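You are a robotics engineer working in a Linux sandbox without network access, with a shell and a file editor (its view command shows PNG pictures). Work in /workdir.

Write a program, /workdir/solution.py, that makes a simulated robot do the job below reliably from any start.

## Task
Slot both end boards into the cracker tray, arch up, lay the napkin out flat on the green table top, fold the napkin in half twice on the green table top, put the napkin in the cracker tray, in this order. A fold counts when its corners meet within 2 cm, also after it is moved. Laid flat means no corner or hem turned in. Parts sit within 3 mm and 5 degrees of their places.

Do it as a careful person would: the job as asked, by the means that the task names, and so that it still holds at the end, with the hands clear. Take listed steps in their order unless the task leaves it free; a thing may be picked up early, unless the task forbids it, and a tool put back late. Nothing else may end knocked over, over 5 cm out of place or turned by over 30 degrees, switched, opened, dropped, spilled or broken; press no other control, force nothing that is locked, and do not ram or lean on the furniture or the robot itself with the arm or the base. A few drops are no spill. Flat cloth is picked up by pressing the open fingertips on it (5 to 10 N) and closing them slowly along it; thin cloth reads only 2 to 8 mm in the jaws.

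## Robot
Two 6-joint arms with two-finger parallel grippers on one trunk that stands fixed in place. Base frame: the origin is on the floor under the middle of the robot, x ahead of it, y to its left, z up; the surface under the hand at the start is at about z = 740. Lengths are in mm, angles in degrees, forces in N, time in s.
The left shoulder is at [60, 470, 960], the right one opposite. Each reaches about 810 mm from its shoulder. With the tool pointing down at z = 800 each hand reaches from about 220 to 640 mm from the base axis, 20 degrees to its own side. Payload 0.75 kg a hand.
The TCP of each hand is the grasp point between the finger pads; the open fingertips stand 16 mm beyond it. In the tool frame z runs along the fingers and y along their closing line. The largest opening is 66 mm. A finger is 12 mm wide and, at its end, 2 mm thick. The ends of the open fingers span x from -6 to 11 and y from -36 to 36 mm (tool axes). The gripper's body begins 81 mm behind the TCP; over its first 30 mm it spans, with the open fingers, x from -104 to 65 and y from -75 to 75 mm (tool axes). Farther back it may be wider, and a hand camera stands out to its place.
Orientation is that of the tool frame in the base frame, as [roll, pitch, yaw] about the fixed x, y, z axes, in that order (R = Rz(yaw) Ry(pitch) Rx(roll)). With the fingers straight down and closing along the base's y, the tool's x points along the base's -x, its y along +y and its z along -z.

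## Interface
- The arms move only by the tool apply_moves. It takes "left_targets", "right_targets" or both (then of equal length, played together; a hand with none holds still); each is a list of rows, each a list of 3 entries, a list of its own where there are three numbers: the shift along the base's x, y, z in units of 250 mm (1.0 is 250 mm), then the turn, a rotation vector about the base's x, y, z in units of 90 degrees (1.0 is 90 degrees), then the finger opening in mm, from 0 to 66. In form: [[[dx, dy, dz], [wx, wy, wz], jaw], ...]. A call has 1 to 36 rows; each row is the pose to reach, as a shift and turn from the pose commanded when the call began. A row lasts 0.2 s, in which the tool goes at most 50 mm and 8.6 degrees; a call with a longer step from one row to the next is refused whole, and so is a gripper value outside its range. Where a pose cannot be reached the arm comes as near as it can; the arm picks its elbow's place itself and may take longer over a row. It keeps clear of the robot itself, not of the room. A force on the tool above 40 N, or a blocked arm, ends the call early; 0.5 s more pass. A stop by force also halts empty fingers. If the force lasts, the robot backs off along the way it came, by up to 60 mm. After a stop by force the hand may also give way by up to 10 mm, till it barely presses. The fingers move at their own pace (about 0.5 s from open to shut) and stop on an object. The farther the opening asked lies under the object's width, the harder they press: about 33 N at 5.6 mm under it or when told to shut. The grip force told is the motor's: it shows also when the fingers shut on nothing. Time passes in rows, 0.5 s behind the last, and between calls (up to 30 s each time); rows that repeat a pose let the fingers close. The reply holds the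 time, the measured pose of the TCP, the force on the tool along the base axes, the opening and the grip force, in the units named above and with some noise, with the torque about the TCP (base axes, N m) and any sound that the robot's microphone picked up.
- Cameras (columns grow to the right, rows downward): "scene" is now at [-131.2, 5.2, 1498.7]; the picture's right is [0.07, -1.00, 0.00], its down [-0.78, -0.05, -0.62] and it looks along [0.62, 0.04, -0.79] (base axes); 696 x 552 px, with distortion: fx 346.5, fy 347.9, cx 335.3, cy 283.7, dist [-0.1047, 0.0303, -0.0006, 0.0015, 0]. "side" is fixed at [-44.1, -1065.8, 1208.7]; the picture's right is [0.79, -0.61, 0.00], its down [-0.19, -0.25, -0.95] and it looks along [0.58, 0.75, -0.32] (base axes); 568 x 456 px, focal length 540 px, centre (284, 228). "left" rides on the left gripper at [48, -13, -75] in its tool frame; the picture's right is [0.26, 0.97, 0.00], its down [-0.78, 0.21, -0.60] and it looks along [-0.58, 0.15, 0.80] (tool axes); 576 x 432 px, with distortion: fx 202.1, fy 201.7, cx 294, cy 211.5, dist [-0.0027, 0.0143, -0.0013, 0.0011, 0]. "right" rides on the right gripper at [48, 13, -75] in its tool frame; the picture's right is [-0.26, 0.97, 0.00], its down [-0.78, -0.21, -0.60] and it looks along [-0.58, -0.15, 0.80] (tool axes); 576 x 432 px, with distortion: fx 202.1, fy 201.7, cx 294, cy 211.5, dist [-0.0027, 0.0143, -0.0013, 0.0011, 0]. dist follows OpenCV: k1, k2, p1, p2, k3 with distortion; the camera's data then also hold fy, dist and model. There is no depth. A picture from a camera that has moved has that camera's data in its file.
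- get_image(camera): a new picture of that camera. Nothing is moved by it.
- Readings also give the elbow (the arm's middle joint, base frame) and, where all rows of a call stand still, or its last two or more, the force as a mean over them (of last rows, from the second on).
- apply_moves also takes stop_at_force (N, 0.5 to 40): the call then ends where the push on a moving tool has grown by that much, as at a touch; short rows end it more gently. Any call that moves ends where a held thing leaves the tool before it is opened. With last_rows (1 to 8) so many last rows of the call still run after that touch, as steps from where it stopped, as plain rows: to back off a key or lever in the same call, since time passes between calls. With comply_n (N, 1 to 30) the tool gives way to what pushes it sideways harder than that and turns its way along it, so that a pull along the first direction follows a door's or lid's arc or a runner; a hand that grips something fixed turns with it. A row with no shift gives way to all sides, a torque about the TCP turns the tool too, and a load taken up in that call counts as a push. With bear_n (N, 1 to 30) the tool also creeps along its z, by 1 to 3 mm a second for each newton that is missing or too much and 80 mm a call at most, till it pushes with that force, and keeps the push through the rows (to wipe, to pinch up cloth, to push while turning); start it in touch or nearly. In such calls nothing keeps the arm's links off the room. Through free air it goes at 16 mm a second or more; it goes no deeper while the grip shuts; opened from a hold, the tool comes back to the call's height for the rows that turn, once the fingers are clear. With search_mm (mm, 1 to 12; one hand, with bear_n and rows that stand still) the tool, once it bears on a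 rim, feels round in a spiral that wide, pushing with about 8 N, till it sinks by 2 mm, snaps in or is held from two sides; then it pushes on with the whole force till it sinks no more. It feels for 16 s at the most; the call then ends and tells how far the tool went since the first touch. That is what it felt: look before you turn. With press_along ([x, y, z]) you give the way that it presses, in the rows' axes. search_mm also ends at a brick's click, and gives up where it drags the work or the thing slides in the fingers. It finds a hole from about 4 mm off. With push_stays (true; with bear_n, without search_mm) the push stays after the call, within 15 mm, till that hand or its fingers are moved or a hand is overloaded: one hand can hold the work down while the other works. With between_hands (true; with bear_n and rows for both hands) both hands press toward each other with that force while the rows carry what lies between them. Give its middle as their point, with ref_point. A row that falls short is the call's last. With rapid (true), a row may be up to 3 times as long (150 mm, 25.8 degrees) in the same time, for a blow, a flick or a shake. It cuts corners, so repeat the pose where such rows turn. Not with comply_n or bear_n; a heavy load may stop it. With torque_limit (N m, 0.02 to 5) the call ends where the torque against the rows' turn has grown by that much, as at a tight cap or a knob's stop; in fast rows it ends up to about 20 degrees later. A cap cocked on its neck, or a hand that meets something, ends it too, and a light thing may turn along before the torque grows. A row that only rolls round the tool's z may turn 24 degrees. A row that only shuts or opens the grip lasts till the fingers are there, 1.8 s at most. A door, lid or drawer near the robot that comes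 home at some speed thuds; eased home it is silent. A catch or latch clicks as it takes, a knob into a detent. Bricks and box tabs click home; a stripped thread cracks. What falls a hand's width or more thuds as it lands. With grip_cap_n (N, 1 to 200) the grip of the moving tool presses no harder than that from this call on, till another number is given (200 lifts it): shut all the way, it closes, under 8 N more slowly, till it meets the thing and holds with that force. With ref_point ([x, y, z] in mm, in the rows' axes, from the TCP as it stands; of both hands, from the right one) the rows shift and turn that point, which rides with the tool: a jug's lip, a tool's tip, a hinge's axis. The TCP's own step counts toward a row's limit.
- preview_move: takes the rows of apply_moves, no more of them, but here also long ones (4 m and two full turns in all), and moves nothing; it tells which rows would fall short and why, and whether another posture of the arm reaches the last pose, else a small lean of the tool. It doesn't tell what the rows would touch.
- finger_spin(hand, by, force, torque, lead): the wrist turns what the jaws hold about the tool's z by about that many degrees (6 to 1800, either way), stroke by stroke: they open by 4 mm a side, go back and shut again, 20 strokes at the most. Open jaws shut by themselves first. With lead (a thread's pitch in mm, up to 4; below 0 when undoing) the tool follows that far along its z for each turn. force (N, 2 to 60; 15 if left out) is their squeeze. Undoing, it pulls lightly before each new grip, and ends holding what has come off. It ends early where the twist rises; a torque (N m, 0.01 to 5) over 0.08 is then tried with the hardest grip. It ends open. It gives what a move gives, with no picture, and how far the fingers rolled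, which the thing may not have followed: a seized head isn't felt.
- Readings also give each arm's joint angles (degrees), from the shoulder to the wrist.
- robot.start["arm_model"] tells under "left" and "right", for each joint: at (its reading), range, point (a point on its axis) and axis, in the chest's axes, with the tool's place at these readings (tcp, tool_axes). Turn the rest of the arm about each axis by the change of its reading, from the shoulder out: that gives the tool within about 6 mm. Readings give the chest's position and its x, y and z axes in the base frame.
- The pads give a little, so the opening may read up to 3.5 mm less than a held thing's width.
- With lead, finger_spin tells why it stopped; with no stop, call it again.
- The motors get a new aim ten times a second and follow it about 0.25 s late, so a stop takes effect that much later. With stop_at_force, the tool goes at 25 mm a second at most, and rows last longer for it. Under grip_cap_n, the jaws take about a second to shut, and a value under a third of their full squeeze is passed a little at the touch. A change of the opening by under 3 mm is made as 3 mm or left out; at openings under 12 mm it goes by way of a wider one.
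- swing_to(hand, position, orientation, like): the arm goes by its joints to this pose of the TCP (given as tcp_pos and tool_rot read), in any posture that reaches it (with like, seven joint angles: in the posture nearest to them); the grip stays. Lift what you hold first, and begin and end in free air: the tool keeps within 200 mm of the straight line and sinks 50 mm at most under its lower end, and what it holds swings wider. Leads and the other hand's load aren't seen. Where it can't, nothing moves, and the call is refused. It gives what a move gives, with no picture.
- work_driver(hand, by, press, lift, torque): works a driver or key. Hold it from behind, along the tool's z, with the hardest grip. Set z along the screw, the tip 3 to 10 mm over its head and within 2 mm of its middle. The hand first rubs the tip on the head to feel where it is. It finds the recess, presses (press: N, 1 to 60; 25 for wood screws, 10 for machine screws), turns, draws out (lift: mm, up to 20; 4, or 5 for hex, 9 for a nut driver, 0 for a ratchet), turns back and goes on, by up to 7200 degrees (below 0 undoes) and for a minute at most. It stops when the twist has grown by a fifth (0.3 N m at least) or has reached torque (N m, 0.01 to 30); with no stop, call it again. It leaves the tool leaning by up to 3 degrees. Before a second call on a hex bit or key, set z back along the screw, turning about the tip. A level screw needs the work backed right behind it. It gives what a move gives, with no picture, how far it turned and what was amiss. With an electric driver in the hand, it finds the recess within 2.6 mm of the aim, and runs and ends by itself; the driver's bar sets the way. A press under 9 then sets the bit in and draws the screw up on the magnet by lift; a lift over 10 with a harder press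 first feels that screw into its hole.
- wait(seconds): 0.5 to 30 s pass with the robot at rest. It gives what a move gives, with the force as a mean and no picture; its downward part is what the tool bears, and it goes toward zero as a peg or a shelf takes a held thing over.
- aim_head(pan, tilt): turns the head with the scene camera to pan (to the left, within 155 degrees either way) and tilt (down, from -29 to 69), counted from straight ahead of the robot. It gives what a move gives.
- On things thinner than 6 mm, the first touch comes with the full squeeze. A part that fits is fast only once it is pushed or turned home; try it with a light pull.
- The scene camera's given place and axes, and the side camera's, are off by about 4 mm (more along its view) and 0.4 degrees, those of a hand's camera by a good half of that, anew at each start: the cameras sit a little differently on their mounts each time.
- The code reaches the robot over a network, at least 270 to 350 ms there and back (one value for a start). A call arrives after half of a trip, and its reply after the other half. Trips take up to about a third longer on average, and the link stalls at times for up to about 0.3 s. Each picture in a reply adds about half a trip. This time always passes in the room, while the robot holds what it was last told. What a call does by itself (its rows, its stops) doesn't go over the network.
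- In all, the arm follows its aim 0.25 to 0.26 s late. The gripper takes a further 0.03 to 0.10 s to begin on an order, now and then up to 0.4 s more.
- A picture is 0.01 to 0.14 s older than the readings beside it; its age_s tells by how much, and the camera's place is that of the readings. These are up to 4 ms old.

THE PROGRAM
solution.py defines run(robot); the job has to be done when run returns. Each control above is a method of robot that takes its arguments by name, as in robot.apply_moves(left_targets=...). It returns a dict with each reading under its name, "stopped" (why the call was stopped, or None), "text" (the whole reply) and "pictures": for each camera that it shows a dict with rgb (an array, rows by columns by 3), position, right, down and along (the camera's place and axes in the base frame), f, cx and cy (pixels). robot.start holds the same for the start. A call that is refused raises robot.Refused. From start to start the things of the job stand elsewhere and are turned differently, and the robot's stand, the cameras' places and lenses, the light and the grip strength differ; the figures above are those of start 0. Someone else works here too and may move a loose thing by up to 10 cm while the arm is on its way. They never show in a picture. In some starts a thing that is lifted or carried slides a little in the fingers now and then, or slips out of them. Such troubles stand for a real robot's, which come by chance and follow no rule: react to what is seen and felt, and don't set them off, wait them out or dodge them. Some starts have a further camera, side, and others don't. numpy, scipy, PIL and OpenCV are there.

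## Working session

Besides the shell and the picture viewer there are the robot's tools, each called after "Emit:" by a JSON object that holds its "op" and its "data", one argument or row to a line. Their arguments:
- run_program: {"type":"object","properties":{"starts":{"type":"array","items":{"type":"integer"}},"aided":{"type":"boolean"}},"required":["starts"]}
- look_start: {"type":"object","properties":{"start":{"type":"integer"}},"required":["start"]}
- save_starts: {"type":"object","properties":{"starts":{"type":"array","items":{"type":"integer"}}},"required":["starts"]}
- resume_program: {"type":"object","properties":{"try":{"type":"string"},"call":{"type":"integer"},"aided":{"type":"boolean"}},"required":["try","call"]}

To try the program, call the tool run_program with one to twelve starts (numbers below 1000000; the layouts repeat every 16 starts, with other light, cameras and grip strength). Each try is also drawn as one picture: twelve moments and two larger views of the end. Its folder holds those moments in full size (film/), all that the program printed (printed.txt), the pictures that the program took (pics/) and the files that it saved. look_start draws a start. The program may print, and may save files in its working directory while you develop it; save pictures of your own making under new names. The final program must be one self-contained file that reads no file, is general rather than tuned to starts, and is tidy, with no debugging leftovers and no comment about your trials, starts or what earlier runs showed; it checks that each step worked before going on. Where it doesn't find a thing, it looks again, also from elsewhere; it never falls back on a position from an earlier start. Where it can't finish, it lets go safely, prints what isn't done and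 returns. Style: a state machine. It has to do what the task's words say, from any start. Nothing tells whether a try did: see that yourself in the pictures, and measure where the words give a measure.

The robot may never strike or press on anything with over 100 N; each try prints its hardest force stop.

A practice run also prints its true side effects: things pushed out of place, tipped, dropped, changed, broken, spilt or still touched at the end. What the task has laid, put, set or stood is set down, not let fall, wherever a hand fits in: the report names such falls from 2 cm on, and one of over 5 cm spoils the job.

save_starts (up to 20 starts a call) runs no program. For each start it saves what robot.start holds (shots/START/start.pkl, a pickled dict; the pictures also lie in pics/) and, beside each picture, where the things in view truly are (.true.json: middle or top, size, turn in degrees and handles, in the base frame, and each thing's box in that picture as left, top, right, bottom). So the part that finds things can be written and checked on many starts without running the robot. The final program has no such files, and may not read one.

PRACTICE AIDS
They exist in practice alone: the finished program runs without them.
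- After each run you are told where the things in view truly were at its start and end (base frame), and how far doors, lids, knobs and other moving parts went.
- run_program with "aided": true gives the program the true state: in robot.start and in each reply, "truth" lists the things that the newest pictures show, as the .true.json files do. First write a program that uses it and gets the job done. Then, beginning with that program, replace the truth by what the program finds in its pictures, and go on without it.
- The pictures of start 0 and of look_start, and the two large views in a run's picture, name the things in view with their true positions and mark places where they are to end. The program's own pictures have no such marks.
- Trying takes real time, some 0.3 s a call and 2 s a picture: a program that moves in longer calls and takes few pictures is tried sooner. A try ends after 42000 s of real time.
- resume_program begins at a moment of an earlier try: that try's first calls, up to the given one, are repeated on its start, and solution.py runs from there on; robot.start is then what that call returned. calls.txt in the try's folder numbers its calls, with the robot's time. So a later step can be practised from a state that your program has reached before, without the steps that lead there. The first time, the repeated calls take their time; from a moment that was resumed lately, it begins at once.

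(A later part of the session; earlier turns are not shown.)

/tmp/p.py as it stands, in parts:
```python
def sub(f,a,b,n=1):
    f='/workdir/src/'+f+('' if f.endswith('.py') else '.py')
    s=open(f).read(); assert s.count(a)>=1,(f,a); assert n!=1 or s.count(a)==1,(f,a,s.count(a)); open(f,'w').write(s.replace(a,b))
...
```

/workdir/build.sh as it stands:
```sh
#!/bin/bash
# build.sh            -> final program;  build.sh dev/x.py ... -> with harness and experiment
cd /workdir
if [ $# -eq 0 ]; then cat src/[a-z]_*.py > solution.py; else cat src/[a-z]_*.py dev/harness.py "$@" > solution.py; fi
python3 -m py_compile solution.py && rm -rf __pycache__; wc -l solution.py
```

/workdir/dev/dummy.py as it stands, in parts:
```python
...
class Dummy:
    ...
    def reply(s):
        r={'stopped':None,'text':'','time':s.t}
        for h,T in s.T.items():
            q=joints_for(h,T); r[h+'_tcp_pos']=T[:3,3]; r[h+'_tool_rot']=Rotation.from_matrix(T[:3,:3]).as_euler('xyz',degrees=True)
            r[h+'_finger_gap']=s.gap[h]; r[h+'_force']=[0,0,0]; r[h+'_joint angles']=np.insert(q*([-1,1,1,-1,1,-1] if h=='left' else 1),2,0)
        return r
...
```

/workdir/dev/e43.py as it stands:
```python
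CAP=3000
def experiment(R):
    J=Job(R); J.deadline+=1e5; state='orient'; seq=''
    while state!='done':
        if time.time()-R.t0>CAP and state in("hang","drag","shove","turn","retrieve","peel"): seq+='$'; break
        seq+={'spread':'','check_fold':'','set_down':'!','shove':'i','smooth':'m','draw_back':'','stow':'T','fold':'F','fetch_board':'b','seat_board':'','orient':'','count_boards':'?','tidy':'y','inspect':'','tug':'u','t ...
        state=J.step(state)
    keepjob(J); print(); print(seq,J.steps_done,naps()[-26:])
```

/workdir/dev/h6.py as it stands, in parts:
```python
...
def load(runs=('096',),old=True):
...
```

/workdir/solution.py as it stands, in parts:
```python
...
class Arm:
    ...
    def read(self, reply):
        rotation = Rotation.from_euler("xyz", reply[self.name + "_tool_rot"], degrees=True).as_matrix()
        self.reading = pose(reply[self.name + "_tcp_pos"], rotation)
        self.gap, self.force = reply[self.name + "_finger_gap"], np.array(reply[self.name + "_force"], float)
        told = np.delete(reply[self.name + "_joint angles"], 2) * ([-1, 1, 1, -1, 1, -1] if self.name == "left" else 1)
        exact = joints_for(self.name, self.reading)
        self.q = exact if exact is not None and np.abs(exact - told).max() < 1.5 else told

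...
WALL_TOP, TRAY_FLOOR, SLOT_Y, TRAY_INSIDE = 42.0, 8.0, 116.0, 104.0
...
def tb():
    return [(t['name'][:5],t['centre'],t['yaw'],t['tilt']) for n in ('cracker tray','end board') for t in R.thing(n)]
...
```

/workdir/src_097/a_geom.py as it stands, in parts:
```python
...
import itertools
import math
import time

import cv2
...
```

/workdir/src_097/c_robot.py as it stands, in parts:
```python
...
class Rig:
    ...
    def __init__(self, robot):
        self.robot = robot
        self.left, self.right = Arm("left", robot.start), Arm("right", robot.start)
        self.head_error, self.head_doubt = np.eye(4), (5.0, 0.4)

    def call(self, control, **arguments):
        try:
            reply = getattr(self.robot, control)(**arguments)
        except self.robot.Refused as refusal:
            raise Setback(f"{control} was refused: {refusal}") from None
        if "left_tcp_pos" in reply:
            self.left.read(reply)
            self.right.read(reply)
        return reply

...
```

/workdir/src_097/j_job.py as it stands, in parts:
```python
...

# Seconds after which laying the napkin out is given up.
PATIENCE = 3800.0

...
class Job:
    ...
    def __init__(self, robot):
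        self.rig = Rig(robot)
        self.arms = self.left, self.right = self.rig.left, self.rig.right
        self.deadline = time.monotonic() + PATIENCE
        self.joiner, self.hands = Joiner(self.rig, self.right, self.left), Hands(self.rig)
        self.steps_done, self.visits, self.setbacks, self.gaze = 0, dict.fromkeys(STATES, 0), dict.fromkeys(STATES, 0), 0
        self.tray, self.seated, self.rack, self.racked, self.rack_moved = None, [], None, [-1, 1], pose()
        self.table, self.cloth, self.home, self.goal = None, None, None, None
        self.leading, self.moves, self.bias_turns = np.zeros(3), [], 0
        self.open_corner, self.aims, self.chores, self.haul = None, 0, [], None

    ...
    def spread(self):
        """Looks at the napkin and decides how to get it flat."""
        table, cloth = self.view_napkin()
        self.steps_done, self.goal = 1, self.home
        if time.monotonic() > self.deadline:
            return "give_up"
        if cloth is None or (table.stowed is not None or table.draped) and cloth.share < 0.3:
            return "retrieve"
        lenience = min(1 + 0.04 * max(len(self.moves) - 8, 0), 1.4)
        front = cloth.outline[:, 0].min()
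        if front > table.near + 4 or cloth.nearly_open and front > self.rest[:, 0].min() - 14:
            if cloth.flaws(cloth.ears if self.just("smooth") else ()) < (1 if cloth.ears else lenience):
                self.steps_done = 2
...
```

```bash
cd /workdir && cat src/g_cloth.py src/i_hands.py
```

```text
# ---------------------------------------------------------------- the napkin as the scene camera shows it

SIDE, CHECK_PERIOD = 340.0, 29.8
RIGHT_HEM, FAR_HEM, LEFT_HEM, NEAR_HEM = range(4)
FLAT_BLUNTNESS = (9.0, 7.0, 7.0, 9.0)


class Cloth:
    """The napkin's outline on the table, the four straight sides that fit it best, and the run of its checks."""

    def __init__(self, table):
        self.chart = table.chart
        self.outline = self.find_outline(table)
        mask = np.zeros(table.cloth.shape, np.uint8)
        mask = cv2.fillPoly(mask, [np.round(self.chart.cells(self.outline)[:, ::-1] * 16).astype(np.int32)], 1, shift=4) > 0
        self.points = self.chart.place(np.argwhere(mask))
        self.share = cv2.contourArea(self.outline[:, :2].astype(np.float32)) / SIDE ** 2
        self.middle = self.points.mean(axis=0)
        self.depth = self.chart.cell * (depth_in(mask) - np.where(mask, 1, 0))
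        self.hull = np.sort(spatial.ConvexHull(self.outline[:, :2]).vertices)
        self.grain = self.find_grain(table.yellow, mask)
        self.corners, self.ragged = self.fit_sides()
        sides = np.roll(self.corners, -1, axis=0) - self.corners
        self.lengths = np.linalg.norm(sides, axis=1)
        self.normals = np.array([unit(sides[k - 1] - sides[k - 3]) for k in range(4)])
        self.blunt = spatial.distance.cdist(self.corners, self.outline).min(axis=1)
        self.peaks = self.outline[(self.outline @ (self.corners - np.roll(self.corners, 2, axis=0)).T).argmax(axis=0)]
        self.skew = np.linalg.norm(self.corners[0] - self.corners[2]) - np.linalg.norm(self.corners[1] - self.corners[3])

    def find_outline(self, table):
        """Points round the cloth, counter-clockwise, where the picture's red falls off most steeply."""
        contour = max(cv2.findContours(table.cloth.astype(np.uint8), cv2.RETR_LIST, cv2.CHAIN_APPROX_NONE)[0], key=len)
        contour = contour[:, 0, ::-1].copy()
        rough = self.chart.place(contour if cv2.contourArea(contour, oriented=True) > 0 else contour[::-1])
        rough = ndimage.gaussian_filter1d(rough, 1.0, axis=0, mode="wrap")
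        outward = np.cross(ndimage.gaussian_filter1d(rough, 2.0, axis=0, order=1, mode="wrap"), UP)
        outward /= np.linalg.norm(outward, axis=1, keepdims=True) + 1e-9
        steps = np.arange(-8.0, 4.1)
        red = self.chart.value(table.red, (rough[:, None] + steps[:, None] * outward[:, None]).reshape(-1, 3))
        fall = np.maximum(-np.diff(red.reshape(len(rough), -1), axis=1), 0) ** 2 + 1e-5
        fall = ndimage.gaussian_filter1d(fall, 1.0, axis=0, mode="wrap")
        return rough + outward * (fall @ (steps[1:] - 0.5) / fall.sum(axis=1))[:, None]

    def find_grain(self, yellow, mask):
        """Per cell a complex number: its angle is four times the checks' bearing, its size (to 1) how plain they are."""
        window = ndimage.find_objects(mask.astype(np.uint8))[0]
        inside, x, y = grown(mask, -1)[window], self.chart.x[window], self.chart.y[window]

        def mean(image):
            return cv2.GaussianBlur((image * inside).astype(np.float32), (0, 0), 17 / self.chart.cell)

        weight = mean(1.0) + 1e-3
        signal, grain = yellow[window] - mean(yellow[window]) / weight, np.zeros(mask.shape, complex)
        for angle in range(0, 180, 10):
            phase = 2 * math.pi / CHECK_PERIOD * (x * heading(angle)[0] + y * heading(angle)[1])
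            power = mean(signal * np.cos(phase)) ** 2 + mean(signal * np.sin(phase)) ** 2
            grain[window] += power * np.exp(4j * math.radians(angle))
        grain[window] /= weight * mean(signal ** 2) + 1e-6
        return grain

    def fit_sides(self):
        """Corners (counter-clockwise from near right), and how far the outline strays from the side after each."""
        yaw = wrap(cv2.minAreaRect(self.outline[self.hull, :2].astype(np.float32))[2], 90)
        normals = np.array([heading(yaw - 90 + 90 * k) for k in range(4)])
        behind = (self.outline @ normals.T).max(axis=0) - self.outline @ normals.T
        lines, ragged = [], []
        for k, normal in enumerate(normals):
            along = np.cross(UP, normal)
            points = self.outline[behind.argmin(axis=1) == k]
            if len(points) < 8:
                points = self.outline[np.argsort(behind[:, k])[:8]]
            u, v = points @ along, points @ normal
            slope, level = 0.0, np.percentile(v, 70)
            for scale in (12, 6, 3, 2):
                slope, level = np.polyfit(u, v, 1, w=1 / (1 + ((v - slope * u - level) / scale) ** 2))
            slope = np.clip(slope, -0.6, 0.6)
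            lines.append(np.r_[(normal - slope * along)[:2], level])
            ragged.append(np.percentile(np.abs(v - slope * u - level), 97))
        lines = np.array(lines)
        corners = [np.linalg.solve(lines[[k - 1, k], :2], lines[[k - 1, k], 2]) for k in range(4)]
        return np.c_[corners, np.full(4, TABLE_Z)], np.array(ragged)

    @property
    def nearly_open(self):
        return self.share > 0.8 and self.lengths.min() > 260 and self.blunt.max() < 45

    @property
    def tuck(self):
        """How much of the napkin's length is missing at the near hem, on the worse side."""
        return max(SIDE + 6 - self.lengths[0] + self.blunt[0], SIDE + 6 - self.lengths[2] + self.blunt[3])

    def worst_hem(self, suspect):
        """The hem that seems most turned in. Missing length is put down to the hem on the suspect side, or else the near one."""
        bent, short = np.maximum(self.blunt - 4, 0), np.maximum(SIDE + 3 - self.lengths, 0)
        need = bent + np.roll(bent, -1) + np.maximum(self.ragged - 5, 0) + 0.5 * np.maximum(np.roll(short, 1), np.roll(short, -1))
        return np.argmax((need + 0.5) * np.where(self.normals @ suspect > 0.7, 1.6, 1) * [0.8, 0.7, 0.8, 1])

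    @property
    def ears(self):
        """The corners of which just the tip is missing from the outline, as when a crease holds it upright."""
        return [k for k in range(4) if 1 <= self.blunt[k] / FLAT_BLUNTNESS[k] < 2]

    def flaws(self, excused=()):
        """How far the napkin is from lying flat and square, leaving some corners aside; under 1 it does."""
        return max((SIDE + 6 - self.lengths.min()) / 10, max(np.delete(self.blunt / FLAT_BLUNTNESS, list(excused)), default=0),
                   self.ragged.max() / (12 + 2 * len(excused)), abs(self.skew) / 16, (1.03 - self.share) / 0.04)

    @property
    def folded(self):
        """Whether the outline is that of the napkin folded twice, with no layer standing far out."""
        return (np.abs(self.lengths - SIDE / 2 - 6).max() < 26 and self.ragged.max() < 23 and self.blunt.max() < 34
                and abs(self.skew) < 28)

    def corner_toward(self, direction):
        """The corner that points this way most nearly, and the direction in which it does."""
        k = np.argmax(self.corners @ direction)
        return self.corners[k], unit(self.corners[k] - self.corners[k - 2])

    def tips(self):
        """Indices of the outline's points at which its convex hull turns."""
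        kept = self.hull
        while len(kept) > 3:
            before, here, after = (self.outline[np.roll(kept, step)] for step in (1, 0, -1))
            areas = np.cross(here - before, after - here)[:, 2]
            if np.min(areas / np.linalg.norm(after - before, axis=1)) > 6:
                break
            kept = np.delete(kept, np.argmin(areas / np.linalg.norm(after - before, axis=1)))
        return kept

    def edges(self, leading):
        """(cost, start, end) of stretches of the outline, counter-clockwise; the more like a whole hem, the cheaper."""
        found = []
        for i, j in itertools.permutations(self.tips(), 2):
            a, b = self.outline[i], self.outline[j]
            length, along = np.linalg.norm(b - a), unit(b - a)
            outward = np.cross(along, UP)
            off = (np.roll(self.outline, -i, axis=0)[:(j - i) % len(self.outline) + 1] - a) @ outward
            if not 140 < length < 420 or off.max() > 50:
                continue
            strip = a + np.linspace(0.1, 0.9, 12)[:, None] * (b - a) - 16 * outward
            turned = (self.grain * np.exp(-4j * math.radians(bearing(along)))).real
            beyond = np.mean(np.abs((self.points[::7] - (a + b) / 2) @ along) > length / 2 + 10)
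            found.append((abs(length - SIDE) / (20 if self.nearly_open else 45) + np.mean(np.maximum(off, -0.6 * off)) / 5 + 6 * beyond
                          + 2.5 * (1 - min(self.chart.value(turned, strip).mean(), 1)) + 2 * max(outward @ leading, 0), a, b))
        return sorted(found, key=lambda edge: edge[0])

    def spot(self, target, along, gap, margin):
        """The point nearest the target at which both open fingertips stand this far inside the outline."""
        steps = np.arange(-90, 91, 2.0)
        points = (target + np.stack(np.meshgrid(steps, steps, [0.0]), axis=-1)).reshape(-1, 3)
        depth = [self.chart.value(self.depth, points + part * gap / 2 * heading(along)) for part in (-1, 0, 1)]
        points = points[np.min(depth, axis=0) >= margin]
        return points[np.linalg.norm(points - target, axis=1).argmin()] if len(points) else None


def close_view(shot, corner, axes, *steps):
    """A grid about a corner with these steps along two axes: its two coordinates, its points, and their pixels in the picture."""
    u, v = np.meshgrid(*steps, indexing="ij")
    points = corner + u[..., None] * axes[0] + v[..., None] * axes[1]
    return u, v, points, shot.pixels(points.reshape(-1, 3)).reshape(*u.shape, 2)


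def dazzled(shot, corner, outward):
    """Whether the ground beyond a corner is so bright in a close view that the cloth's outline is lost."""
    *_, pixels = close_view(shot, corner, (outward, np.cross(UP, outward)), np.arange(15, 40, 2.0), np.arange(-50, 51, 2.0))
    return np.mean(shot.sample(shot.rgb, pixels).min(axis=2) > 215) > 0.1


def find_hem(shot, point, outward):
    """(normal, distance from the origin) of the cloth's outermost edge near a point on its level; or None."""
    along = np.cross(UP, outward)
    u, v, _, pixels = close_view(shot, point, (along, outward), np.arange(-26, 27, 2.0), np.arange(-24, 24.1, 0.5))
    cloth = np.clip((shot.sample(shot.red, pixels) - 0.04) / 0.09, 0, 1)
    seen = shot.clear(pixels) & (shot.sample(shot.light, pixels) > 0.2)
    step = ndimage.correlate1d(cloth, np.array([1, 1, 1, 0, -1, -1, -1]) / 3, axis=1)
    step = np.where(ndimage.minimum_filter1d(seen, 7, axis=1), step, 0)
    rows = np.flatnonzero(step.max(axis=1) > 0.45)
    if len(rows) < 8:
        return None
    u, v = u[rows, 0], v[0, step[rows].argmax(axis=1)]
    slope, level = 0.0, np.median(v)
    for scale in (4.0, 2.0, 1.5):
        slope, level = np.polyfit(u, v, 1, w=1 / (1 + ((v - slope * u - level) / scale) ** 2))
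    normal = outward - np.clip(slope, -0.2, 0.2) * along
    return normal, normal @ point + level


def find_corner(shot, corner, outward):
    """Where the two hems meet in a close view of a corner that is expected here and points this way; or None."""
    if dazzled(shot, corner, outward):
        return corner
    normals = [rot_z(side) @ outward for side in (45, -45)]
    for _ in range(2):
        hems = [find_hem(shot, corner - 34 * other, normal) for normal, other in (normals, normals[::-1])]
        if None in hems:
            return None
        corner = np.r_[np.linalg.solve([normal[:2] for normal, _ in hems], [level for _, level in hems]), corner[2]]
    return corner


def find_diagonal(shot, corner, outward):
    """The diagonal of the checks behind a corner that points about this way."""
    ahead, aside, _, pixels = close_view(shot, corner, (outward, np.cross(UP, outward)), np.arange(-70, 0, 0.5), np.arange(-50, 50, 0.5))
    slope = np.dstack(np.gradient(cv2.GaussianBlur(shot.sample(shot.yellow, pixels), (0, 0), 2))) @ [1, 1j]
    slope = slope[(ahead < -np.abs(aside)) & grown(shot.clear(pixels), -8)]
    return rot_z(np.angle(-np.sum(slope ** 4 / (np.abs(slope) ** 2 + 1e-9)), deg=True) / 4) @ outward


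def close_cloth(shot, pixels, inner):
    """Which of a grid's pixels show the napkin rather than table or wood, given some inner ones that do; or None."""
    red, yellow, light = (shot.sample(image, pixels) for image in (shot.red, shot.yellow, shot.light))
    redder = cv2.GaussianBlur((red - np.interp(yellow, *GINGHAM_COLOURS)).astype(np.float32), (0, 0), 1.5)
    redder -= np.clip(np.median(redder[inner]), -0.03, 0.02)
    seen, marks = (light > 0.2) & shot.clear(pixels), np.zeros(inner.shape, np.int32)
    glare = (shot.sample(shot.rgb, pixels)[..., 0] > 250) & grown(grown(yellow > 0.5, 40), -38)
    marks[grown(((redder > 0.06) | (red < 0.05)) & seen, -3)] = 2
    marks[grown(((redder < 0.03) & (red > 0.085) | (yellow > 0.7)) & seen | glare, -2)] = 1
    tints = np.dstack([128 + 700 * redder, 700 * red, 128 + 60 * np.log(light + 0.02)])
    parts = patches(grown(grown((cv2.watershed(np.clip(tints, 0, 255).astype(np.uint8), marks) != 2) & seen, -4), 3))
    cloth = max(parts, key=lambda part: np.sum(part & (yellow > 0.3)), default=None)
    return None if cloth is None or np.sum(cloth & (yellow > 0.3)) < 400 else ndimage.binary_fill_holes(cloth)


def find_tips(shot, corner, outward):
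    """The two outermost tips of the layers at a corner that is expected here and points this way, and the top one's; or None."""
    if dazzled(shot, corner, outward):
        return np.array([corner, corner])
    outward = find_diagonal(shot, corner, outward)
    ahead, aside, points, pixels = close_view(
        shot, corner, (outward, np.cross(UP, outward)), np.arange(-70, 40, 0.5), np.arange(-65, 65, 0.5))
    cloth = close_cloth(shot, pixels, ahead < -30 - np.abs(aside))
    if cloth is None:
        return None
    edge = cloth & ~grown(cloth, -1) & grown(np.pad(shot.clear(pixels)[2:-2, 2:-2], 2), -12)
    surround = np.where(edge, cv2.GaussianBlur(cloth.astype(np.float32), (0, 0), 8), 1)
    near = np.linalg.norm(points - points[cloth][ahead[cloth].argmax()], axis=2) < 55
    sharp = near & (surround < 0.4) & (surround == ndimage.minimum_filter(surround, 31))
    for slant in (-0.65, 0.65):
        sharp.flat[np.where(cloth & near, ahead + slant * aside, -np.inf).argmax()] = True
    tips = list(points[sharp][np.argsort(aside[sharp])[[0, -1]]])
    top = find_top_tip(shot, np.mean(tips, axis=0), outward)
    return np.array(tips if top is None else tips + [top])


def find_top_tip(shot, corner, outward):
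    """The tip of the top layer at a corner: as far out as its checks follow each other in order, with no hem between; or None."""
    *_, points, pixels = close_view(shot, corner, (rot_z(45) @ outward, rot_z(-45) @ outward), *[np.arange(-90, 30, 1.0)] * 2)
    red, yellow, light = (shot.sample(image, pixels) for image in (shot.red, shot.yellow, shot.light * np.exp(shot.red)))
    cloth = grown((red > 0.085) & shot.clear(pixels), -5)
    shade = np.interp(yellow - np.median(yellow[:60, :60]), [-0.15, 0, 0.45], [-1, 0, 1]).astype(np.float32)
    step, crossings = np.clip(np.arange(-7, 8, dtype=np.float32) / 1.5, -1, 1), []
    for kind in itertools.product((-1, 1), (-1, 1)):
        match = np.pad(cv2.matchTemplate(shade, kind[0] * step[:, None] + kind[1] * step, cv2.TM_CCOEFF_NORMED), 7)
        crossings += [(*cell, *kind) for cell in np.argwhere((match > 0.89) & (match == ndimage.maximum_filter(match, 9)) & cloth)]
    if len(crossings) < 8:
        return None
    cells, kinds = np.hsplit(np.array(crossings), 2)
    unlike = kinds[:, None] != kinds
    linked = (np.abs(np.abs(cells[:, None] - cells) - CHECK_PERIOD / 2 * unlike).max(axis=2) < 4.5) & (unlike.sum(axis=2) == 1)
    for a, b in np.argwhere(linked):
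        way = light[tuple(np.linspace(cells[a], cells[b], 15).round().astype(int).T)]
        linked[a, b] = way.min() > 0.92 * way[[0, -1]].min()
    layers = csgraph.connected_components(linked)[1]
    top = cells[layers == np.bincount(layers, np.maximum(200.0 - cells.sum(axis=1), 0)).argmax()]
    return points[tuple(top[top.sum(axis=1).argmax()])] + outward * 13.5


# ---------------------------------------------------------------- handling cloth

PINCH_FORCE, THINNEST_CLOTH, THICKEST_CLOTH, HEM_DIP = 12.0, 1.0, 16.0, 5.0

# Spreads of a corner's tips that are left alone, as the hand camera reads them, and the openings that narrow wider ones.
NEAT_SPREAD, GATHER_GAPS = 17.0, (14.0, 10.0, 8.0, 6.0)
TIDY_SPREAD, TIDY_GAPS = 18.0, (14.0, 12.0, 10.0, 6.0, 6.0)
IRON_FORCE = 10.0


def holds_cloth(arm):
    return arm.jaw == 0 and THINNEST_CLOTH < arm.gap <= THICKEST_CLOTH


class Hands:
    """What the fingers do with cloth."""

    def __init__(self, rig):
        self.rig = rig

    def approach(self, poses, jaw):
        self.hover(poses, jaw)
        self.lower(poses)

    def hover(self, poses, jaw):
        """Takes the hands over these poses: together, or one by one where they get in each other's way."""
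        goals = {arm: shifted(T, UP * 45) for arm, T in poses.items()}
        try:
            self.rig.travel(goals, jaw=jaw, height=860)
        except Setback:
            self.rig.park(*goals)
            for arm, T in goals.items():
                self.rig.travel({arm: T}, jaw=jaw, height=860)

    def lower(self, poses):
        self.rig.move({arm: shifted(T, UP * (arm.floor + 12)) for arm, T in poses.items()}, speed=120)
        self.rig.move({arm: shifted(T, UP * (arm.floor + 3)) for arm, T in poses.items()}, speed=50)

    def feel_floor(self, arms):
        """Notes the height at which the fingertips read when they bear on the table."""
        for arm in arms:
            edge = apply(arm.pose, box([-1.0, 9.4], [0.0], [TIP]))[:, 2].min() - TABLE_Z - 0.5
            arm.floor = float(np.clip(edge, -7.0, arm.floor + 4.0))

    def bear(self, rows, force, **options):
        """Bears on the table through rows of (pose, opening) for each arm."""
        return self.rig.play({arm: [(arm.joints(T), jaw) for T, jaw in steps] for arm, steps in rows.items()},
                             bear_n=force, press_along=DOWN, **options)

    @staticmethod
    def righted(arm, angle):
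        """The arm's pose, tipped by as much of this angle as a row and the arm's reach allow."""
        poses = (tipped(arm.pose, part * np.clip(angle, -7, 7)) for part in (1.0, 0.7, 0.4))
        return next((T for T in poses if arm.slack(T) > 0), arm.pose)

    def pinch(self, arms, gap, force, creep=(0.0, 0.0, 0.0)):
        """Bears on the cloth with both open fingertips alike and shuts them; returns the arms that hold nothing."""
        self.bear({arm: [(arm.pose, gap)] * 3 for arm in arms}, force)
        level = {arm: self.righted(arm, -1.3 * tilt_of(arm.pose)) for arm in arms}
        self.bear({arm: [(T, gap)] * 3 + [(shifted(T, creep), 0.0)] for arm, T in level.items()}, force)
        if any(arm.gap > THICKEST_CLOTH for arm in arms):
            self.bear({arm: [(arm.pose, 0.0)] for arm in arms}, force)
        self.feel_floor(arms)
        return [arm for arm in arms if not holds_cloth(arm)]

    def take(self, poses):
        """Pinches the cloth with these poses and lifts it a little; a hand that misses tries once more."""
        self.approach(poses, PINCH_GAP)
        empty = self.pinch(poses, PINCH_GAP, PINCH_FORCE)
        if empty:
            self.bear({arm: [(arm.pose, PINCH_GAP + 8)] for arm in empty}, 6)
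            empty = self.pinch(empty, PINCH_GAP + 8, PINCH_FORCE + 4)
        if empty:
            self.unpinch(poses)
            raise Setback("the fingers did not get hold of the napkin")
        self.follow({arm: [shifted(arm.pose, UP * 18)] for arm in poses}, speed=80)

    def sight(self, arm, corner, outward, find):
        """What find makes of a corner of the folded napkin in a picture of the hand above it."""
        found = find(self.rig.look(arm), corner + UP * (arm.floor + 2), outward)
        if found is None:
            raise Setback("the napkin's corner is not where it was")
        return found

    def tips(self, arm, corner, outward):
        """The middle between a corner's outermost tips, the width that a nudge could narrow, and how far apart any two tips lie.

        A tip that lies far behind the other cannot be brought forward by a nudge, only hidden.
        """
        tips = self.sight(arm, corner, outward, find_tips)
        width, *to_top = spatial.distance.pdist(tips)
        abreast = abs((tips[0] - tips[1]) @ outward) < 17
        return np.r_[tips[:2, :2].mean(axis=0), corner[2]], width * abreast, max([width - 1, *to_top])

    def pin(self, arm, T):
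        """Holds the napkin down until this hand is moved again; fingers that close on a corner would squeeze it out."""
        self.lower({arm: T})
        self.bear({arm: [(arm.pose, STROKE_GAP)] * 3}, 6, push_stays=True)

    def straddle(self, arm, T, goal, outward, gap=WIDE_GAP):
        """Sets the open fingertips down on either side of a corner, with their middle on this point."""
        aim = goal
        for attempt in range(4):
            if attempt:
                self.rig.move({arm: shifted(arm.pose, UP * 16)}, speed=50)
            T = shifted(T, (aim - tip_of(T)) * [1, 1, 0])
            self.lower({arm: T})
            self.rig.settle({arm: shifted(T, UP * (arm.floor + 3))}, 2.0, 1)
            self.bear({arm: [(arm.pose, gap)] * 3}, 6)
            miss = (arm.tip - goal) * [1, 1, 0]
            if abs(np.cross(miss, outward)[2]) < 5 and abs(miss @ outward) < 3.5:
                break
            aim = aim - 0.6 * miss

    def nudge(self, arm, T, goal, outward, wide, narrow):
        """Closes the fingers part way about the tips of a corner's layers, which slides them together."""
        self.straddle(arm, T, goal, outward, wide)
        level = self.righted(arm, -1.3 * tilt_of(arm.pose))
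        self.bear({arm: [(level, wide)] * 2 + [(level, jaw) for jaw in np.linspace(wide, narrow, 6)[1:]]}, 6)
        self.bear({arm: [(arm.pose, narrow), (arm.pose, narrow + 14)]}, 4)
        self.rig.move({arm: shifted(arm.pose, UP * 16)}, speed=50)

    def gather(self, poses, pinning, arm, corner, outward, neat):
        """Nudges the tips of a corner's layers together, if they lie farther apart than is neat; returns how far they then do."""
        self.hover(poses, {pinning: STROKE_GAP, arm: WIDE_GAP})
        corner, width, spread = self.tips(arm, corner, outward)
        for gap in GATHER_GAPS:
            if width < neat:
                break
            if not pinning.pressing:
                self.pin(pinning, poses[pinning])
            self.nudge(arm, poses[arm], corner - outward * GATHER_DEPTH, outward, WIDE_GAP, gap)
            self.rig.move({arm: shifted(poses[arm], UP * 45)}, jaw=WIDE_GAP, hold=2)
            corner, width, spread = self.tips(arm, corner, outward)
        self.rise([pinning] if pinning.pressing else [])
        return spread

    def iron(self, arm, poses):
        """Bears on a crease in each of these poses while the fingertips part along it."""
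        self.hover({arm: poses[0]}, STROKE_GAP)
        for T in poses:
            self.rig.move({arm: shifted(T, UP * 35)}, jaw=STROKE_GAP, speed=120)
            self.lower({arm: T})
            self.bear({arm: [(arm.pose, STROKE_GAP)] * 3}, IRON_FORCE)
            level = self.righted(arm, -1.3 * tilt_of(arm.pose))
            self.bear({arm: [(level, jaw) for jaw in (STROKE_GAP, *np.linspace(STROKE_GAP, WIDE_GAP, 7), WIDE_GAP)]}, IRON_FORCE)
            self.rig.move({arm: shifted(arm.pose, UP * 35)}, speed=100)

    def tidy(self, arm, T, wide, outward, narrow):
        """Reaches into the tray and nudges the tips of a corner's layers together there."""
        over = shifted(T, UP * (BOARD_HEIGHT + 8))
        self.rig.travel({arm: over}, jaw=wide, height=820)
        self.nudge(arm, T, tip_of(T), outward, wide, narrow)
        self.rig.move({arm: over}, speed=110)

    def bite(self, poses, pinning, arm, corner, outward):
        """Shuts the fingers on all layers of a corner, from the bare table on either side, and lifts it a little."""
        self.hover(poses, {pinning: STROKE_GAP, arm: WIDE_GAP})
        self.pin(pinning, poses[pinning])
        self.straddle(arm, poses[arm], self.sight(arm, corner, outward, find_corner) - outward * BITE_DEPTH, outward)
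        if self.pinch([arm], WIDE_GAP, PINCH_FORCE, -5 * outward):
            raise Setback("the fingers did not get hold of the napkin's corner")
        self.rise([pinning])
        self.rig.park(pinning)
        self.follow({arm: [shifted(arm.pose, UP * 22)]}, speed=80)

    def twist(self, arm, first, last):
        """Turns the cloth on the table under both open fingertips."""
        self.approach({arm: first}, WIDE_GAP)
        self.bear({arm: [(arm.pose, WIDE_GAP)] * 3}, 4)
        self.bear({arm: [(self.righted(arm, -1.3 * tilt_of(arm.pose)), WIDE_GAP)] * 2}, 4)
        self.rig.move({arm: shifted(last, UP * (arm.pose[2, 3] - first[2, 3]))}, speed=80, hold=1, bear_n=4, press_along=DOWN)
        self.rise([arm])

    def smooth(self, arm, first, last):
        """Skims the cloth from the first pose to the last, and presses on it there."""
        self.approach({arm: first}, STROKE_GAP)
        self.rig.move({arm: shifted(last, UP * (arm.floor + 4))}, speed=40, hold=1)
        self.bear({arm: [(arm.pose, STROKE_GAP)] * 8}, PINCH_FORCE)
        self.rise([arm])

    def follow(self, paths, first=0, last=None, **options):
        """Moves along a stretch of planned paths with the cloth in the fingers."""
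        reply = self.rig.move({arm: path[first:last] for arm, path in paths.items()}, **options)
        if not all(map(holds_cloth, paths)):
            raise Setback("the napkin slipped from the fingers")
        if reply["stopped"] or any(apart(arm.pose, path[first:last][-1])[0] > 40 for arm, path in paths.items()):
            raise Setback("the hands fell short with the napkin")

    def lay_fold(self, paths):
        """Lifts cloth by its fold line, lets it come to rest and lays it down."""
        self.follow(paths, 0, -4, speed=130, hold=3)
        self.follow(paths, -4, None, speed=110)

    def lay_out(self, paths, lay):
        """Lays down cloth that hangs from near its leading end, and draws that straight with the leading fingertips."""
        self.follow(paths, 0, -6, speed=130, hold=3)
        self.follow(paths, -6, -3, speed=110)
        self.follow(paths, -3, None if lay.over_edge else -1, speed=60)
        if lay.over_edge:
            self.release(paths, gap=PINCH_GAP)
            return
        self.bear({arm: [(arm.pose, 0.0)] * 2 for arm in paths}, 4)
        rows = {}
        for arm, (*_, down, end) in paths.items():
            first = self.righted(arm, -HEM_DIP * np.sign(down[:3, 1] @ lay.travel) - tilt_of(arm.pose))
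            end = shifted(end, UP * (tip_of(first) - tip_of(end))[2])
            last = next((T for T in [tipped(end, tilt_of(first) - tilt_of(end))] if arm.slack(T) > 0), end)
            rows[arm] = [(first, 0.0)] + [(blend(first, last, part), DRAW_GAP) for part in (0, 0.25, 0.5, 0.75, 1, 1)]
        self.bear(rows, 4)
        self.rise(paths)

    def stretch(self, moving, holding):
        """Draws one hand away from the other until the cloth between them is taut."""
        pair = Pair({arm: arm.pose for arm in (moving, holding)})
        outward = pair.outward(moving)
        if pair.span < WHOLE_SPAN - 20:
            self.rig.move({moving: [moving.nearest(shifted(moving.pose, outward * step)) for step in (-8, 3)]}, speed=50, hold=1)
            taut = moving.nearest(shifted(moving.pose, outward * (WHOLE_SPAN - pair.span)))
            if moving.slack(taut) > 0:
                self.rig.move({moving: taut}, speed=25, stop_at_force=5)
        if not (holds_cloth(moving) and holds_cloth(holding)):
            raise Setback("the napkin slipped from the fingers")

    def rise(self, arms, sweep=(0.0, 0.0, 0.0)):
        if arms:
            self.rig.move({arm: [arm.nearest(shifted(arm.pose, sweep + UP * height)) for height in (6, 70)] for arm in arms},
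                          speed=110)

    def release(self, arms, sweep=(0.0, 0.0, 0.0), gap=16.0):
        """Opens the fingers and draws them off the cloth."""
        if arms:
            self.rig.grip(arms, gap)
        self.rise(arms, sweep)

    def unpinch(self, arms):
        """Opens the fingers on the table, so that they smooth out what they had drawn up, and lifts them."""
        self.bear({arm: [(arm.pose, 0.0)] * 2 + [(arm.pose, PINCH_GAP)] for arm in arms}, 5)
        self.rise(arms)

    def draw(self, strokes):
        """Sets the fingertips on the cloth and slides it over the table along these paths."""
        self.approach({arm: path[0] for arm, path in strokes.items()}, STROKE_GAP)
        self.bear({arm: [(arm.pose, STROKE_GAP)] * 2 for arm in strokes}, 4)
        self.rig.move({arm: [shifted(T, (arm.pose - path[0])[:3, 3]) for T in path[1:]] for arm, path in strokes.items()},
                      speed=100, hold=1, bear_n=4, press_along=DOWN)
        self.rise(strokes)
```

```bash
cd /workdir/dev && cat p.py && grep -n "time\b\|deadline\|PATIENCE" harness.py trace.py e43.py dummy.py v.py | head -30
```

```text
def sub(f,a,b,n=1):
    f='/workdir/src/'+f+('' if f.endswith('.py') else '.py')
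    s=open(f).read(); assert s.count(a)>=1,(f,a); assert n!=1 or s.count(a)==1,(f,a,s.count(a)); open(f,'w').write(s.replace(a,b))
def between(f,a,b,new):
    f='/workdir/src/'+f+('' if f.endswith('.py') else '.py')
    s=open(f).read(); i=s.index(a); j=s.index(b,i) if b else len(s); open(f,'w').write(s[:i]+new+s[j:])
harness.py:4:import pickle, time, traceback, os, sys
harness.py:13:        s.log = [("start", {}, _strip(robot.start), 0)]; s.truth = robot.start.get("truth"); s.t0 = time.time(); s.time = robot.start.get("time", 0)
harness.py:17:            t = time.time()
harness.py:20:                s.log.append((name, k, {"refused": str(e)}, time.time() - t)); s.note("REFUSED", name, str(e)[:300]); raise
harness.py:21:            s.log.append((name, k, _strip(r), time.time() - t))
harness.py:23:            s.time = r.get("time", s.time)
harness.py:31:        print("[%d t%.0f r%.0f]" % (len(s.log) - 1, s.time, time.time() - s.t0), *a, file=s.out); s.out.flush()
harness.py:49:        R.save(); print("calls", len(R.log) - 1, "sim %.0f real %.0f" % (R.time, time.time() - R.t0))
e43.py:3:    J=Job(R); J.deadline+=1e5; state='orient'; seq=''
e43.py:5:        if time.time()-R.t0>CAP and state in("hang","drag","shove","turn","retrieve","peel"): seq+='$'; break
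dummy.py:2:import time
dummy.py:10:        r={'stopped':None,'text':'','time':s.t}
```

```bash
cd /workdir/dev && cat > /tmp/ed.py <<'E'
from p import *
sub('a_geom','import math\nimport time\n','import math\n')
sub('c_robot','''        self.robot = robot
''','''        self.robot, self.time = robot, robot.start["time"]
''')
sub('c_robot','''        if "left_tcp_pos" in reply:
''','''        self.time = reply.get("time", self.time)
        if "left_tcp_pos" in reply:
''')
sub('j_job','self.deadline = time.monotonic() + PATIENCE','self.deadline = self.rig.time + PATIENCE')
sub('j_job','if time.monotonic() > self.deadline:','if self.rig.time > self.deadline:')
sub('j_job','''# Seconds after which laying the napkin out is given up.
PATIENCE = 3800.0''','''# Seconds on the robot's clock after which laying the napkin out is given up.
PATIENCE = 2700.0''')
sub('g_cloth','.min(axis=2) > 215) > 0.1','.min(axis=2) > 205) > 0.1')
E
PYTHONPATH=. python3 /tmp/ed.py && cd .. && ./build.sh dev/trace.py dev/e43.py && cd dev && python3 dry4.py 2>&1 | tail; cat e43.py trace.py harness.py; python3 -c "
import pickle
s=pickle.load(open('/workdir/shots/1/start.pkl','rb')); print(s['time'], type(s['time']))"
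```

```text
3185 solution.py
orient; spread; turn bias; spread; fold; check fold; aim; check fold; aim; check fold; aim; check fold; gather; check fold; iron; check fold; iron; check fold; gather; check fold; stow; inspect; The napkin is not all in the tray; laying it out again.
spread; peel; spread; hang; draw back; calls 166 sim 360 real 11

 111 lines; ['[11 t28 r5] lay end [350. 194.] line 90 travel [-1.  0.] run 225', '[159 t341 r11] lay end [230. 158.] line 90 travel [-1.  0.] run 385  l [265. 307.] yaw -91 lean 0 r [265.   9.] yaw -90 lean 0']
CAP=3000
def experiment(R):
    J=Job(R); J.deadline+=1e5; state='orient'; seq=''
    while state!='done':
        if time.time()-R.t0>CAP and state in("hang","drag","shove","turn","retrieve","peel"): seq+='$'; break
        seq+={'spread':'','check_fold':'','set_down':'!','shove':'i','smooth':'m','draw_back':'','stow':'T','fold':'F','fetch_board':'b','seat_board':'','orient':'','count_boards':'?','tidy':'y','inspect':'','tug':'u','turn_bias':'B','iron':'I'}.get(state,state[0])
        state=J.step(state)
    keepjob(J); print(); print(seq,J.steps_done,naps()[-26:])
def safe(f,*a,**k):
    try: f(*a,**k)
    except Exception as e: note('HOOK FAILED',repr(e))
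def wrapm(owner,name,after=None,before=None):
    f=getattr(owner,name) if not isinstance(owner,dict) else owner[name]
    def g(*a,**k):
        if before: safe(before,*a,**k)
        try: r=f(*a,**k)
        except Setback as e:
            note('SETBACK in',name,e); raise
        if after: safe(after,r,*a,**k)
        return r
    if isinstance(owner,dict): owner[name]=g
    else: setattr(owner,name,g)
def tb():
    return [(t['name'][:5],t['centre'],t['yaw'],t['tilt']) for n in ('cracker tray','end board') for t in R.thing(n)]
def keepjob(J):
    d=dict(head=J.rig.head_error,arms={a.name:(a.offsets,a.mount,a.side,a.jaw) for a in (J.left,J.right)},floor=(J.left.floor,J.right.floor),
      tray=None if J.tray is None else J.tray[0].frame.world,extra=None if J.tray is None else J.tray[0].frame.world,grip=J.joiner.grip,
      vars={k:v for k,v in vars(J).items() if k not in('haul','rig','arms','left','right','joiner','hands','tray','table','cloth','plan')})
    try: pickle.dump(d,open('state_%d.pkl'%(len(R.log)-1),'wb'))
    except Exception as e: note('keep failed',e)
    R.save()
def restorejob(J,path):
    d=pickle.load(open(path,'rb')); restore(J.rig,path); vars(J).update(d.get('vars',{}))
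    J.visits={**dict.fromkeys(STATES,0),**J.visits}; J.setbacks={**dict.fromkeys(STATES,0),**J.setbacks}
    J.tray=tray_bodies(d['extra'],J.seated); J.joiner.grip=d.get('grip'); J.left.floor,J.right.floor=d.get('floor',(0,0))
def trace_states():
    for n in STATES:
        wrapm(Job,n,before=lambda J,n=n:(note('=====',n),keepjob(J)))
def watch_after(r,J,shots,free,others=()):
    held=[b for b in free if b.frame.parent is shots[0].hand]
    D=inverse(J.drift)@J.arm.pose
    note('watch',(r*100).round().tolist(),'drift',D[:3,3]-J.arm.pose[:3,3],turn_vector(J.drift[:3,:3].T))
    note('   fit',[(b.frame.world[:3,3].round(1).tolist(),round(yaw_of(b.frame.world),1)) for b in free],[b.frame.play.change for b in held],'true',tb())
wrapm(Joiner,'measure',watch_after)
wrapm(Joiner,'go',lambda r,J,path,**k:note('go err',(inverse(J.drift)@J.arm.pose)[:3,3]-path[-1][:3,3],turn_vector((inverse(J.drift)@J.arm.pose)[:3,:3]@path[-1][:3,:3].T),'F',J.arm.force,'gap',J.arm.gap))
wrapm(Joiner,'take',lambda r,J,*a:note('took gap',J.arm.gap,'F',J.arm.force,J.grip[:3,3],tb()))
wrapm(Joiner,'pull',lambda r,J,*a:note('pulled',tb()))
wrapm(Joiner,'lift',lambda r,J,*a:note('lifted',J.arm.gap,tb()))
wrapm(Joiner,'seat',lambda r,J,*a:note('seated',tb()))
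wrapm(globals(),'plan_pull',lambda r,*a:note('plan pull',r[0][1,3],yaw_of(r[0])))
wrapm(globals(),'calibrate',lambda r,rig,sc,views,t:note('calib',len(views),r[:3,3],yaw_of(r),rig.left.offsets,rig.right.offsets,tb()))
trace_states()
def nap():
    n=R.thing('napkin')
    return (n[0]['own_corners'],'top',n[0]['top_z'],'open',n[0]['lies_open']) if n else ('unseen',)
def naps():
    n=R.thing('napkin')
    if not n: return 'unseen'
    C=np.array(n[0]['own_corners']); D=spatial.distance.pdist(C)
    return ' '.join('(%d,%d,%d)'%(c[0],c[1],c[2]-740) for c in C)+' top %d open %.2f d %s'%(n[0]['top_z']-740,n[0]['lies_open'],np.sort(D).round().astype(int))
def st(arms): return ' '.join('%s tip %s F %s gap %.1f fl %.1f'%(a.name[0],a.tip.round(),a.force.round(),a.gap,a.floor) for a in arms)
def view_after(r,J):
    c=J.cloth; note('VIEW',naps(),'stowed',J.table.stowed is not None,'near',J.table.near)
    if c is not None: note('   cloth',c.corners[:,:2].round().astype(int).tolist(),'len',c.lengths.round(),'blunt',c.blunt.round(),'rag',c.ragged.round(),'area %.2f skew %.0f flaws %.1f'%(c.share,c.skew,c.flaws()))
wrapm(Job,'view_napkin',view_after)
wrapm(Hands,'pinch',lambda r,H,poses,*a:note('pinch',st(poses),naps()))
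wrapm(Hands,'follow',lambda r,H,paths,*a,**k:note('follow',st(paths),naps()))
wrapm(Hands,'release',lambda r,H,arms,*a,**k:note('released',naps()))
wrapm(Hands,'draw',lambda r,H,paths,*a,**k:note('drawn',naps()))
wrapm(Hands,'unpinch',lambda r,H,arms,*a,**k:note('unpinched',naps()))
wrapm(Hands,'stretch',lambda r,H,a,b:(note('stretched',st([a,b]),'span %.0f'%np.linalg.norm(a.tip-b.tip)),H.rig.look()))
def posenote(poses): return ' '.join('%s %s yaw %.0f lean %.0f%s'%(a.name[0],tip_of(T)[:2].round(),tool_yaw(T),math.degrees(math.acos(min(-T[2,2],1))),' askew'*bool(askew(T))) for a,T in poses.items())
wrapm(Hands,'take',before=lambda H,poses,*a,**k:note('take',posenote(poses)))
wrapm(Hands,'draw',before=lambda H,S:note('stroke',*['%s by %s'%(posenote({a:P[0]}),(tip_of(P[-1])-tip_of(P[0]))[:2].round()) for a,P in S.items()]))
def laynote(lay): return 'end %s line %d travel %s run %d'%(lay.end[:2],lay.line,lay.travel[:2],lay.run)
wrapm(globals(),'plan_opening',lambda r,t,p,h,way:note('lay',laynote(r[0]),'FLIP' if r[0].way!=way else '',posenote({a:P[-1] for a,P in r[1].items()})))
wrapm(globals(),'plan_fold',lambda r,*a:note('lay',r and laynote(r[1])))
wrapm(Cloth,'edges',lambda r,*a:note('edges',[(round(float(c),1),a[:2].astype(int).tolist(),b[:2].astype(int).tolist()) for c,a,b in r[:3]]))
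wrapm(Job,'inspect',lambda r,J:note('END',naps(),tb()))
wrapm(Hands,'lay_out',lambda r,H,paths,*a:note('laid out',naps()))
wrapm(Hands,"bear",lambda r,H,rows,f,**k:note('  bear',f,*['%s tip %s tilt %.1f gap %.1f'%(a.name[0],a.tip.round(1),tilt_of(a.pose),a.gap) for a in rows],naps()[-22:]))
wrapm(globals(),'find_corner',lambda r,s,c,o:note('corner',c,'->',r,'out',o[:2]))
wrapm(Hands,'twist',lambda r,H,*a:note('twisted',naps()),before=lambda H,a,A,B:note('twist',posenote({a:A}),posenote({a:B})))
wrapm(Hands,"bite",lambda r,H,P,pin,arm,*a:H.rig.look(arm),before=lambda H,P,*a:note("bite",posenote(P)))
wrapm(Hands,'tips',lambda r,H,a,*k:note('sight',r[0][:2],'spread %.0f all %.0f'%r[1:],naps()))
wrapm(Hands,'straddle',lambda r,H,a,T,g,*o:note('straddled miss',(a.tip-g)[:2],naps()))
wrapm(Hands,"gather",before=lambda H,P,*a:note("gather",posenote(P)))
wrapm(Hands,'smooth',lambda r,H,*a:note('smoothed',naps()),before=lambda H,a,A,B:note('smooth',posenote({a:A}),posenote({a:B})))
wrapm(globals(),'plan_tidy',lambda r,t,a,c,o,s:note('plan_tidy',r and (posenote({a:r[0]}),r[1])))
wrapm(Job,'tidy',lambda r,J:note('END',naps(),tb()))
def bnote(T): 
    M=T@BOARD_MIDDLE; return '%s yaw %.0f tilt %.0f'%(M[:3,3].round(),yaw_of(M),math.degrees(math.acos(np.clip(M[2,2],-1,1))))
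wrapm(globals(),'spot_board',lambda r,*a:note('spot',r and bnote(r[0]),tb()))
wrapm(Joiner,'locate',lambda r,J,*a:note('located',bnote(r),tb()))
wrapm(Joiner,'close_on',lambda r,J,*a:note('closed gap',J.arm.gap,J.grip[:3,3],tb()),before=lambda J,b,o,g,*a:note('close on',posenote({J.arm:b[0].frame.world@g}),g[:3,3]))
wrapm(Joiner,'pass_on',lambda r,J:(note('passed',J.helper.gap,J.helper.force,J.arm.force),J.rig.look()))
wrapm(Joiner,'turn_upright',lambda r,J:note('upright',bnote(r),J.helper.gap))
wrapm(globals(),'plan_picking',lambda r,a,b,o,m:m==1.0 and note('plan_picking',r is not None))
wrapm(Hands,'iron',lambda r,H,*a:note('ironed',naps()),before=lambda H,a,P:note('iron',*[posenote({a:T}) for T in P]))


# ================= dev harness (not part of the final program)
import pickle, time, traceback, os, sys
np.set_printoptions(precision=1, suppress=True, linewidth=200)
def _strip(r):
    r = dict(r)
    if r.get("pictures"): r["pictures"] = {k: {a: b for a, b in p.items() if a != "rgb"} for k, p in r["pictures"].items()}
    return r
class Recorder:
    def __init__(s, robot):
        s._r, s.start, s.Refused = robot, robot.start, robot.Refused
        s.log = [("start", {}, _strip(robot.start), 0)]; s.truth = robot.start.get("truth"); s.t0 = time.time(); s.time = robot.start.get("time", 0)
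        s.out = open("dev.txt", "w")
    def __getattr__(s, name):
        def f(**k):
            t = time.time()
            try: r = getattr(s._r, name)(**k)
            except s.Refused as e:
                s.log.append((name, k, {"refused": str(e)}, time.time() - t)); s.note("REFUSED", name, str(e)[:300]); raise
            s.log.append((name, k, _strip(r), time.time() - t))
            if r.get("truth"): s.truth = r["truth"]
            s.time = r.get("time", s.time)
            if r.get("stopped"): s.note("  stopped:", str(r["stopped"])[:200])
            for l in r.get("text", "").split("\n"):
                if "reach" in l or "sound" in l or "heard" in l: s.note("  text:", l[:200])
            return r
        return f
    def thing(s, name): return [t for t in s.truth or [] if t["name"] == name and "centre" in t]
    def note(s, *a):
        print("[%d t%.0f r%.0f]" % (len(s.log) - 1, s.time, time.time() - s.t0), *a, file=s.out); s.out.flush()
    def save(s): pickle.dump(s.log, open("log.pkl", "wb"))
R = None
def note(*a): R.note(*a)
def keep(rig, extra=None):
    pickle.dump(dict(head=rig.head_error, extra=extra, arms={a.name: (a.offsets, a.mount, a.side, a.jaw) for a in (rig.left, rig.right)}), open("state_%d.pkl" % (len(R.log) - 1), "wb"))
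    R.note("kept state")
def restore(rig, path):
    d = pickle.load(open(path, "rb")); rig.head_error = d["head"]; rig.head_doubt=(1.0,0.12)
    for a in (rig.left, rig.right): a.offsets, a.mount, a.side, a.jaw = d["arms"][a.name]
    return d["extra"]
def run(robot):
    global R
    R = Recorder(robot)
    try: experiment(R)
    except Exception:
        R.note(traceback.format_exc()); print(traceback.format_exc()[-150:])
    finally:
        R.save(); print("calls", len(R.log) - 1, "sim %.0f real %.0f" % (R.time, time.time() - R.t0))
0.0 <class 'float'>
```

```bash
cd /workdir && ./build.sh && rm -rf src_097 && cp -r src src_097 && cp solution.py solution_097.py && python3 - <<'E'
import ast,builtins
src=open('/workdir/solution.py').read()
t=ast.parse(src)
# undefined global names
import symtable
top=symtable.symtable(src,'s','exec')
defined={s.get_name() for s in top.get_symbols() if s.is_assigned() or s.is_imported() or s.is_namespace()}
used=set()
def walk(tb):
    for s in tb.get_symbols():
        if s.is_referenced() and (s.is_global() or tb is top): used.add(s.get_name())
    for c in tb.get_children(): walk(c)
walk(top)
print('undefined',[n for n in used-defined if not hasattr(builtins,n)])
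print('unused',sorted(defined-used))
attrs={n.attr for n in ast.walk(t) if isinstance(n,ast.Attribute)}
meths={n.name for c in ast.walk(t) if isinstance(c,ast.ClassDef) for n in c.body if isinstance(n,ast.FunctionDef)}
print('unused methods',sorted(meths-attrs))
E
```

```text
3037 solution.py
undefined []
unused ['TRAY_INSIDE', 'optimize', 'run']
unused methods ['__init__', 'check_fold', 'count_boards', 'drag', 'draw_back', 'fetch_board', 'find_board', 'fold', 'give_up', 'hang', 'inspect', 'orient', 'pass_board', 'peel', 'retrieve', 'seat_board', 'shove', 'stow', 'take_back', 'tug', 'turn', 'turn_bias']
```

```bash
cd /workdir && grep -n "TRAY_INSIDE\|optimize" src/*.py; grep -n "TRAY_INSIDE\|optimize" dev/*.py | head
```

```text
src/a_geom.py:7:from scipy import ndimage, optimize, spatial
src/d_survey.py:5:WALL_TOP, TRAY_FLOOR, SLOT_Y, TRAY_INSIDE = 42.0, 8.0, 116.0, 104.0
dev/t4.py:11:    r=optimize.least_squares(f,[0,0,0.]); return r.x,np.abs(r.fun).max().round(1)
dev/t7.py:33:    x=optimize.least_squares(res,np.zeros(21)).x
dev/t8.py:35:    r=optimize.least_squares(res,x,loss='soft_l1',max_nfev=15); p=r.x[:10]; res(r.x); M=r.x[10:].reshape(-1,3)
```

```bash
cd /workdir/dev && cat > /tmp/ed.py <<'E'
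from p import *
sub('a_geom','from scipy import ndimage, optimize, spatial','from scipy import ndimage, spatial')
sub('d_survey','WALL_TOP, TRAY_FLOOR, SLOT_Y, TRAY_INSIDE = 42.0, 8.0, 116.0, 104.0','WALL_TOP, TRAY_FLOOR, SLOT_Y = 42.0, 8.0, 116.0')
E
PYTHONPATH=. python3 /tmp/ed.py && cd .. && ./build.sh && rm -rf src_097 && cp -r src src_097 && cp solution.py solution_097.py && python3 -c "
import runpy; g=runpy.run_path('/workdir/solution.py'); print('ok', 'run' in g)"
```

```text
3037 solution.py
ok True
```

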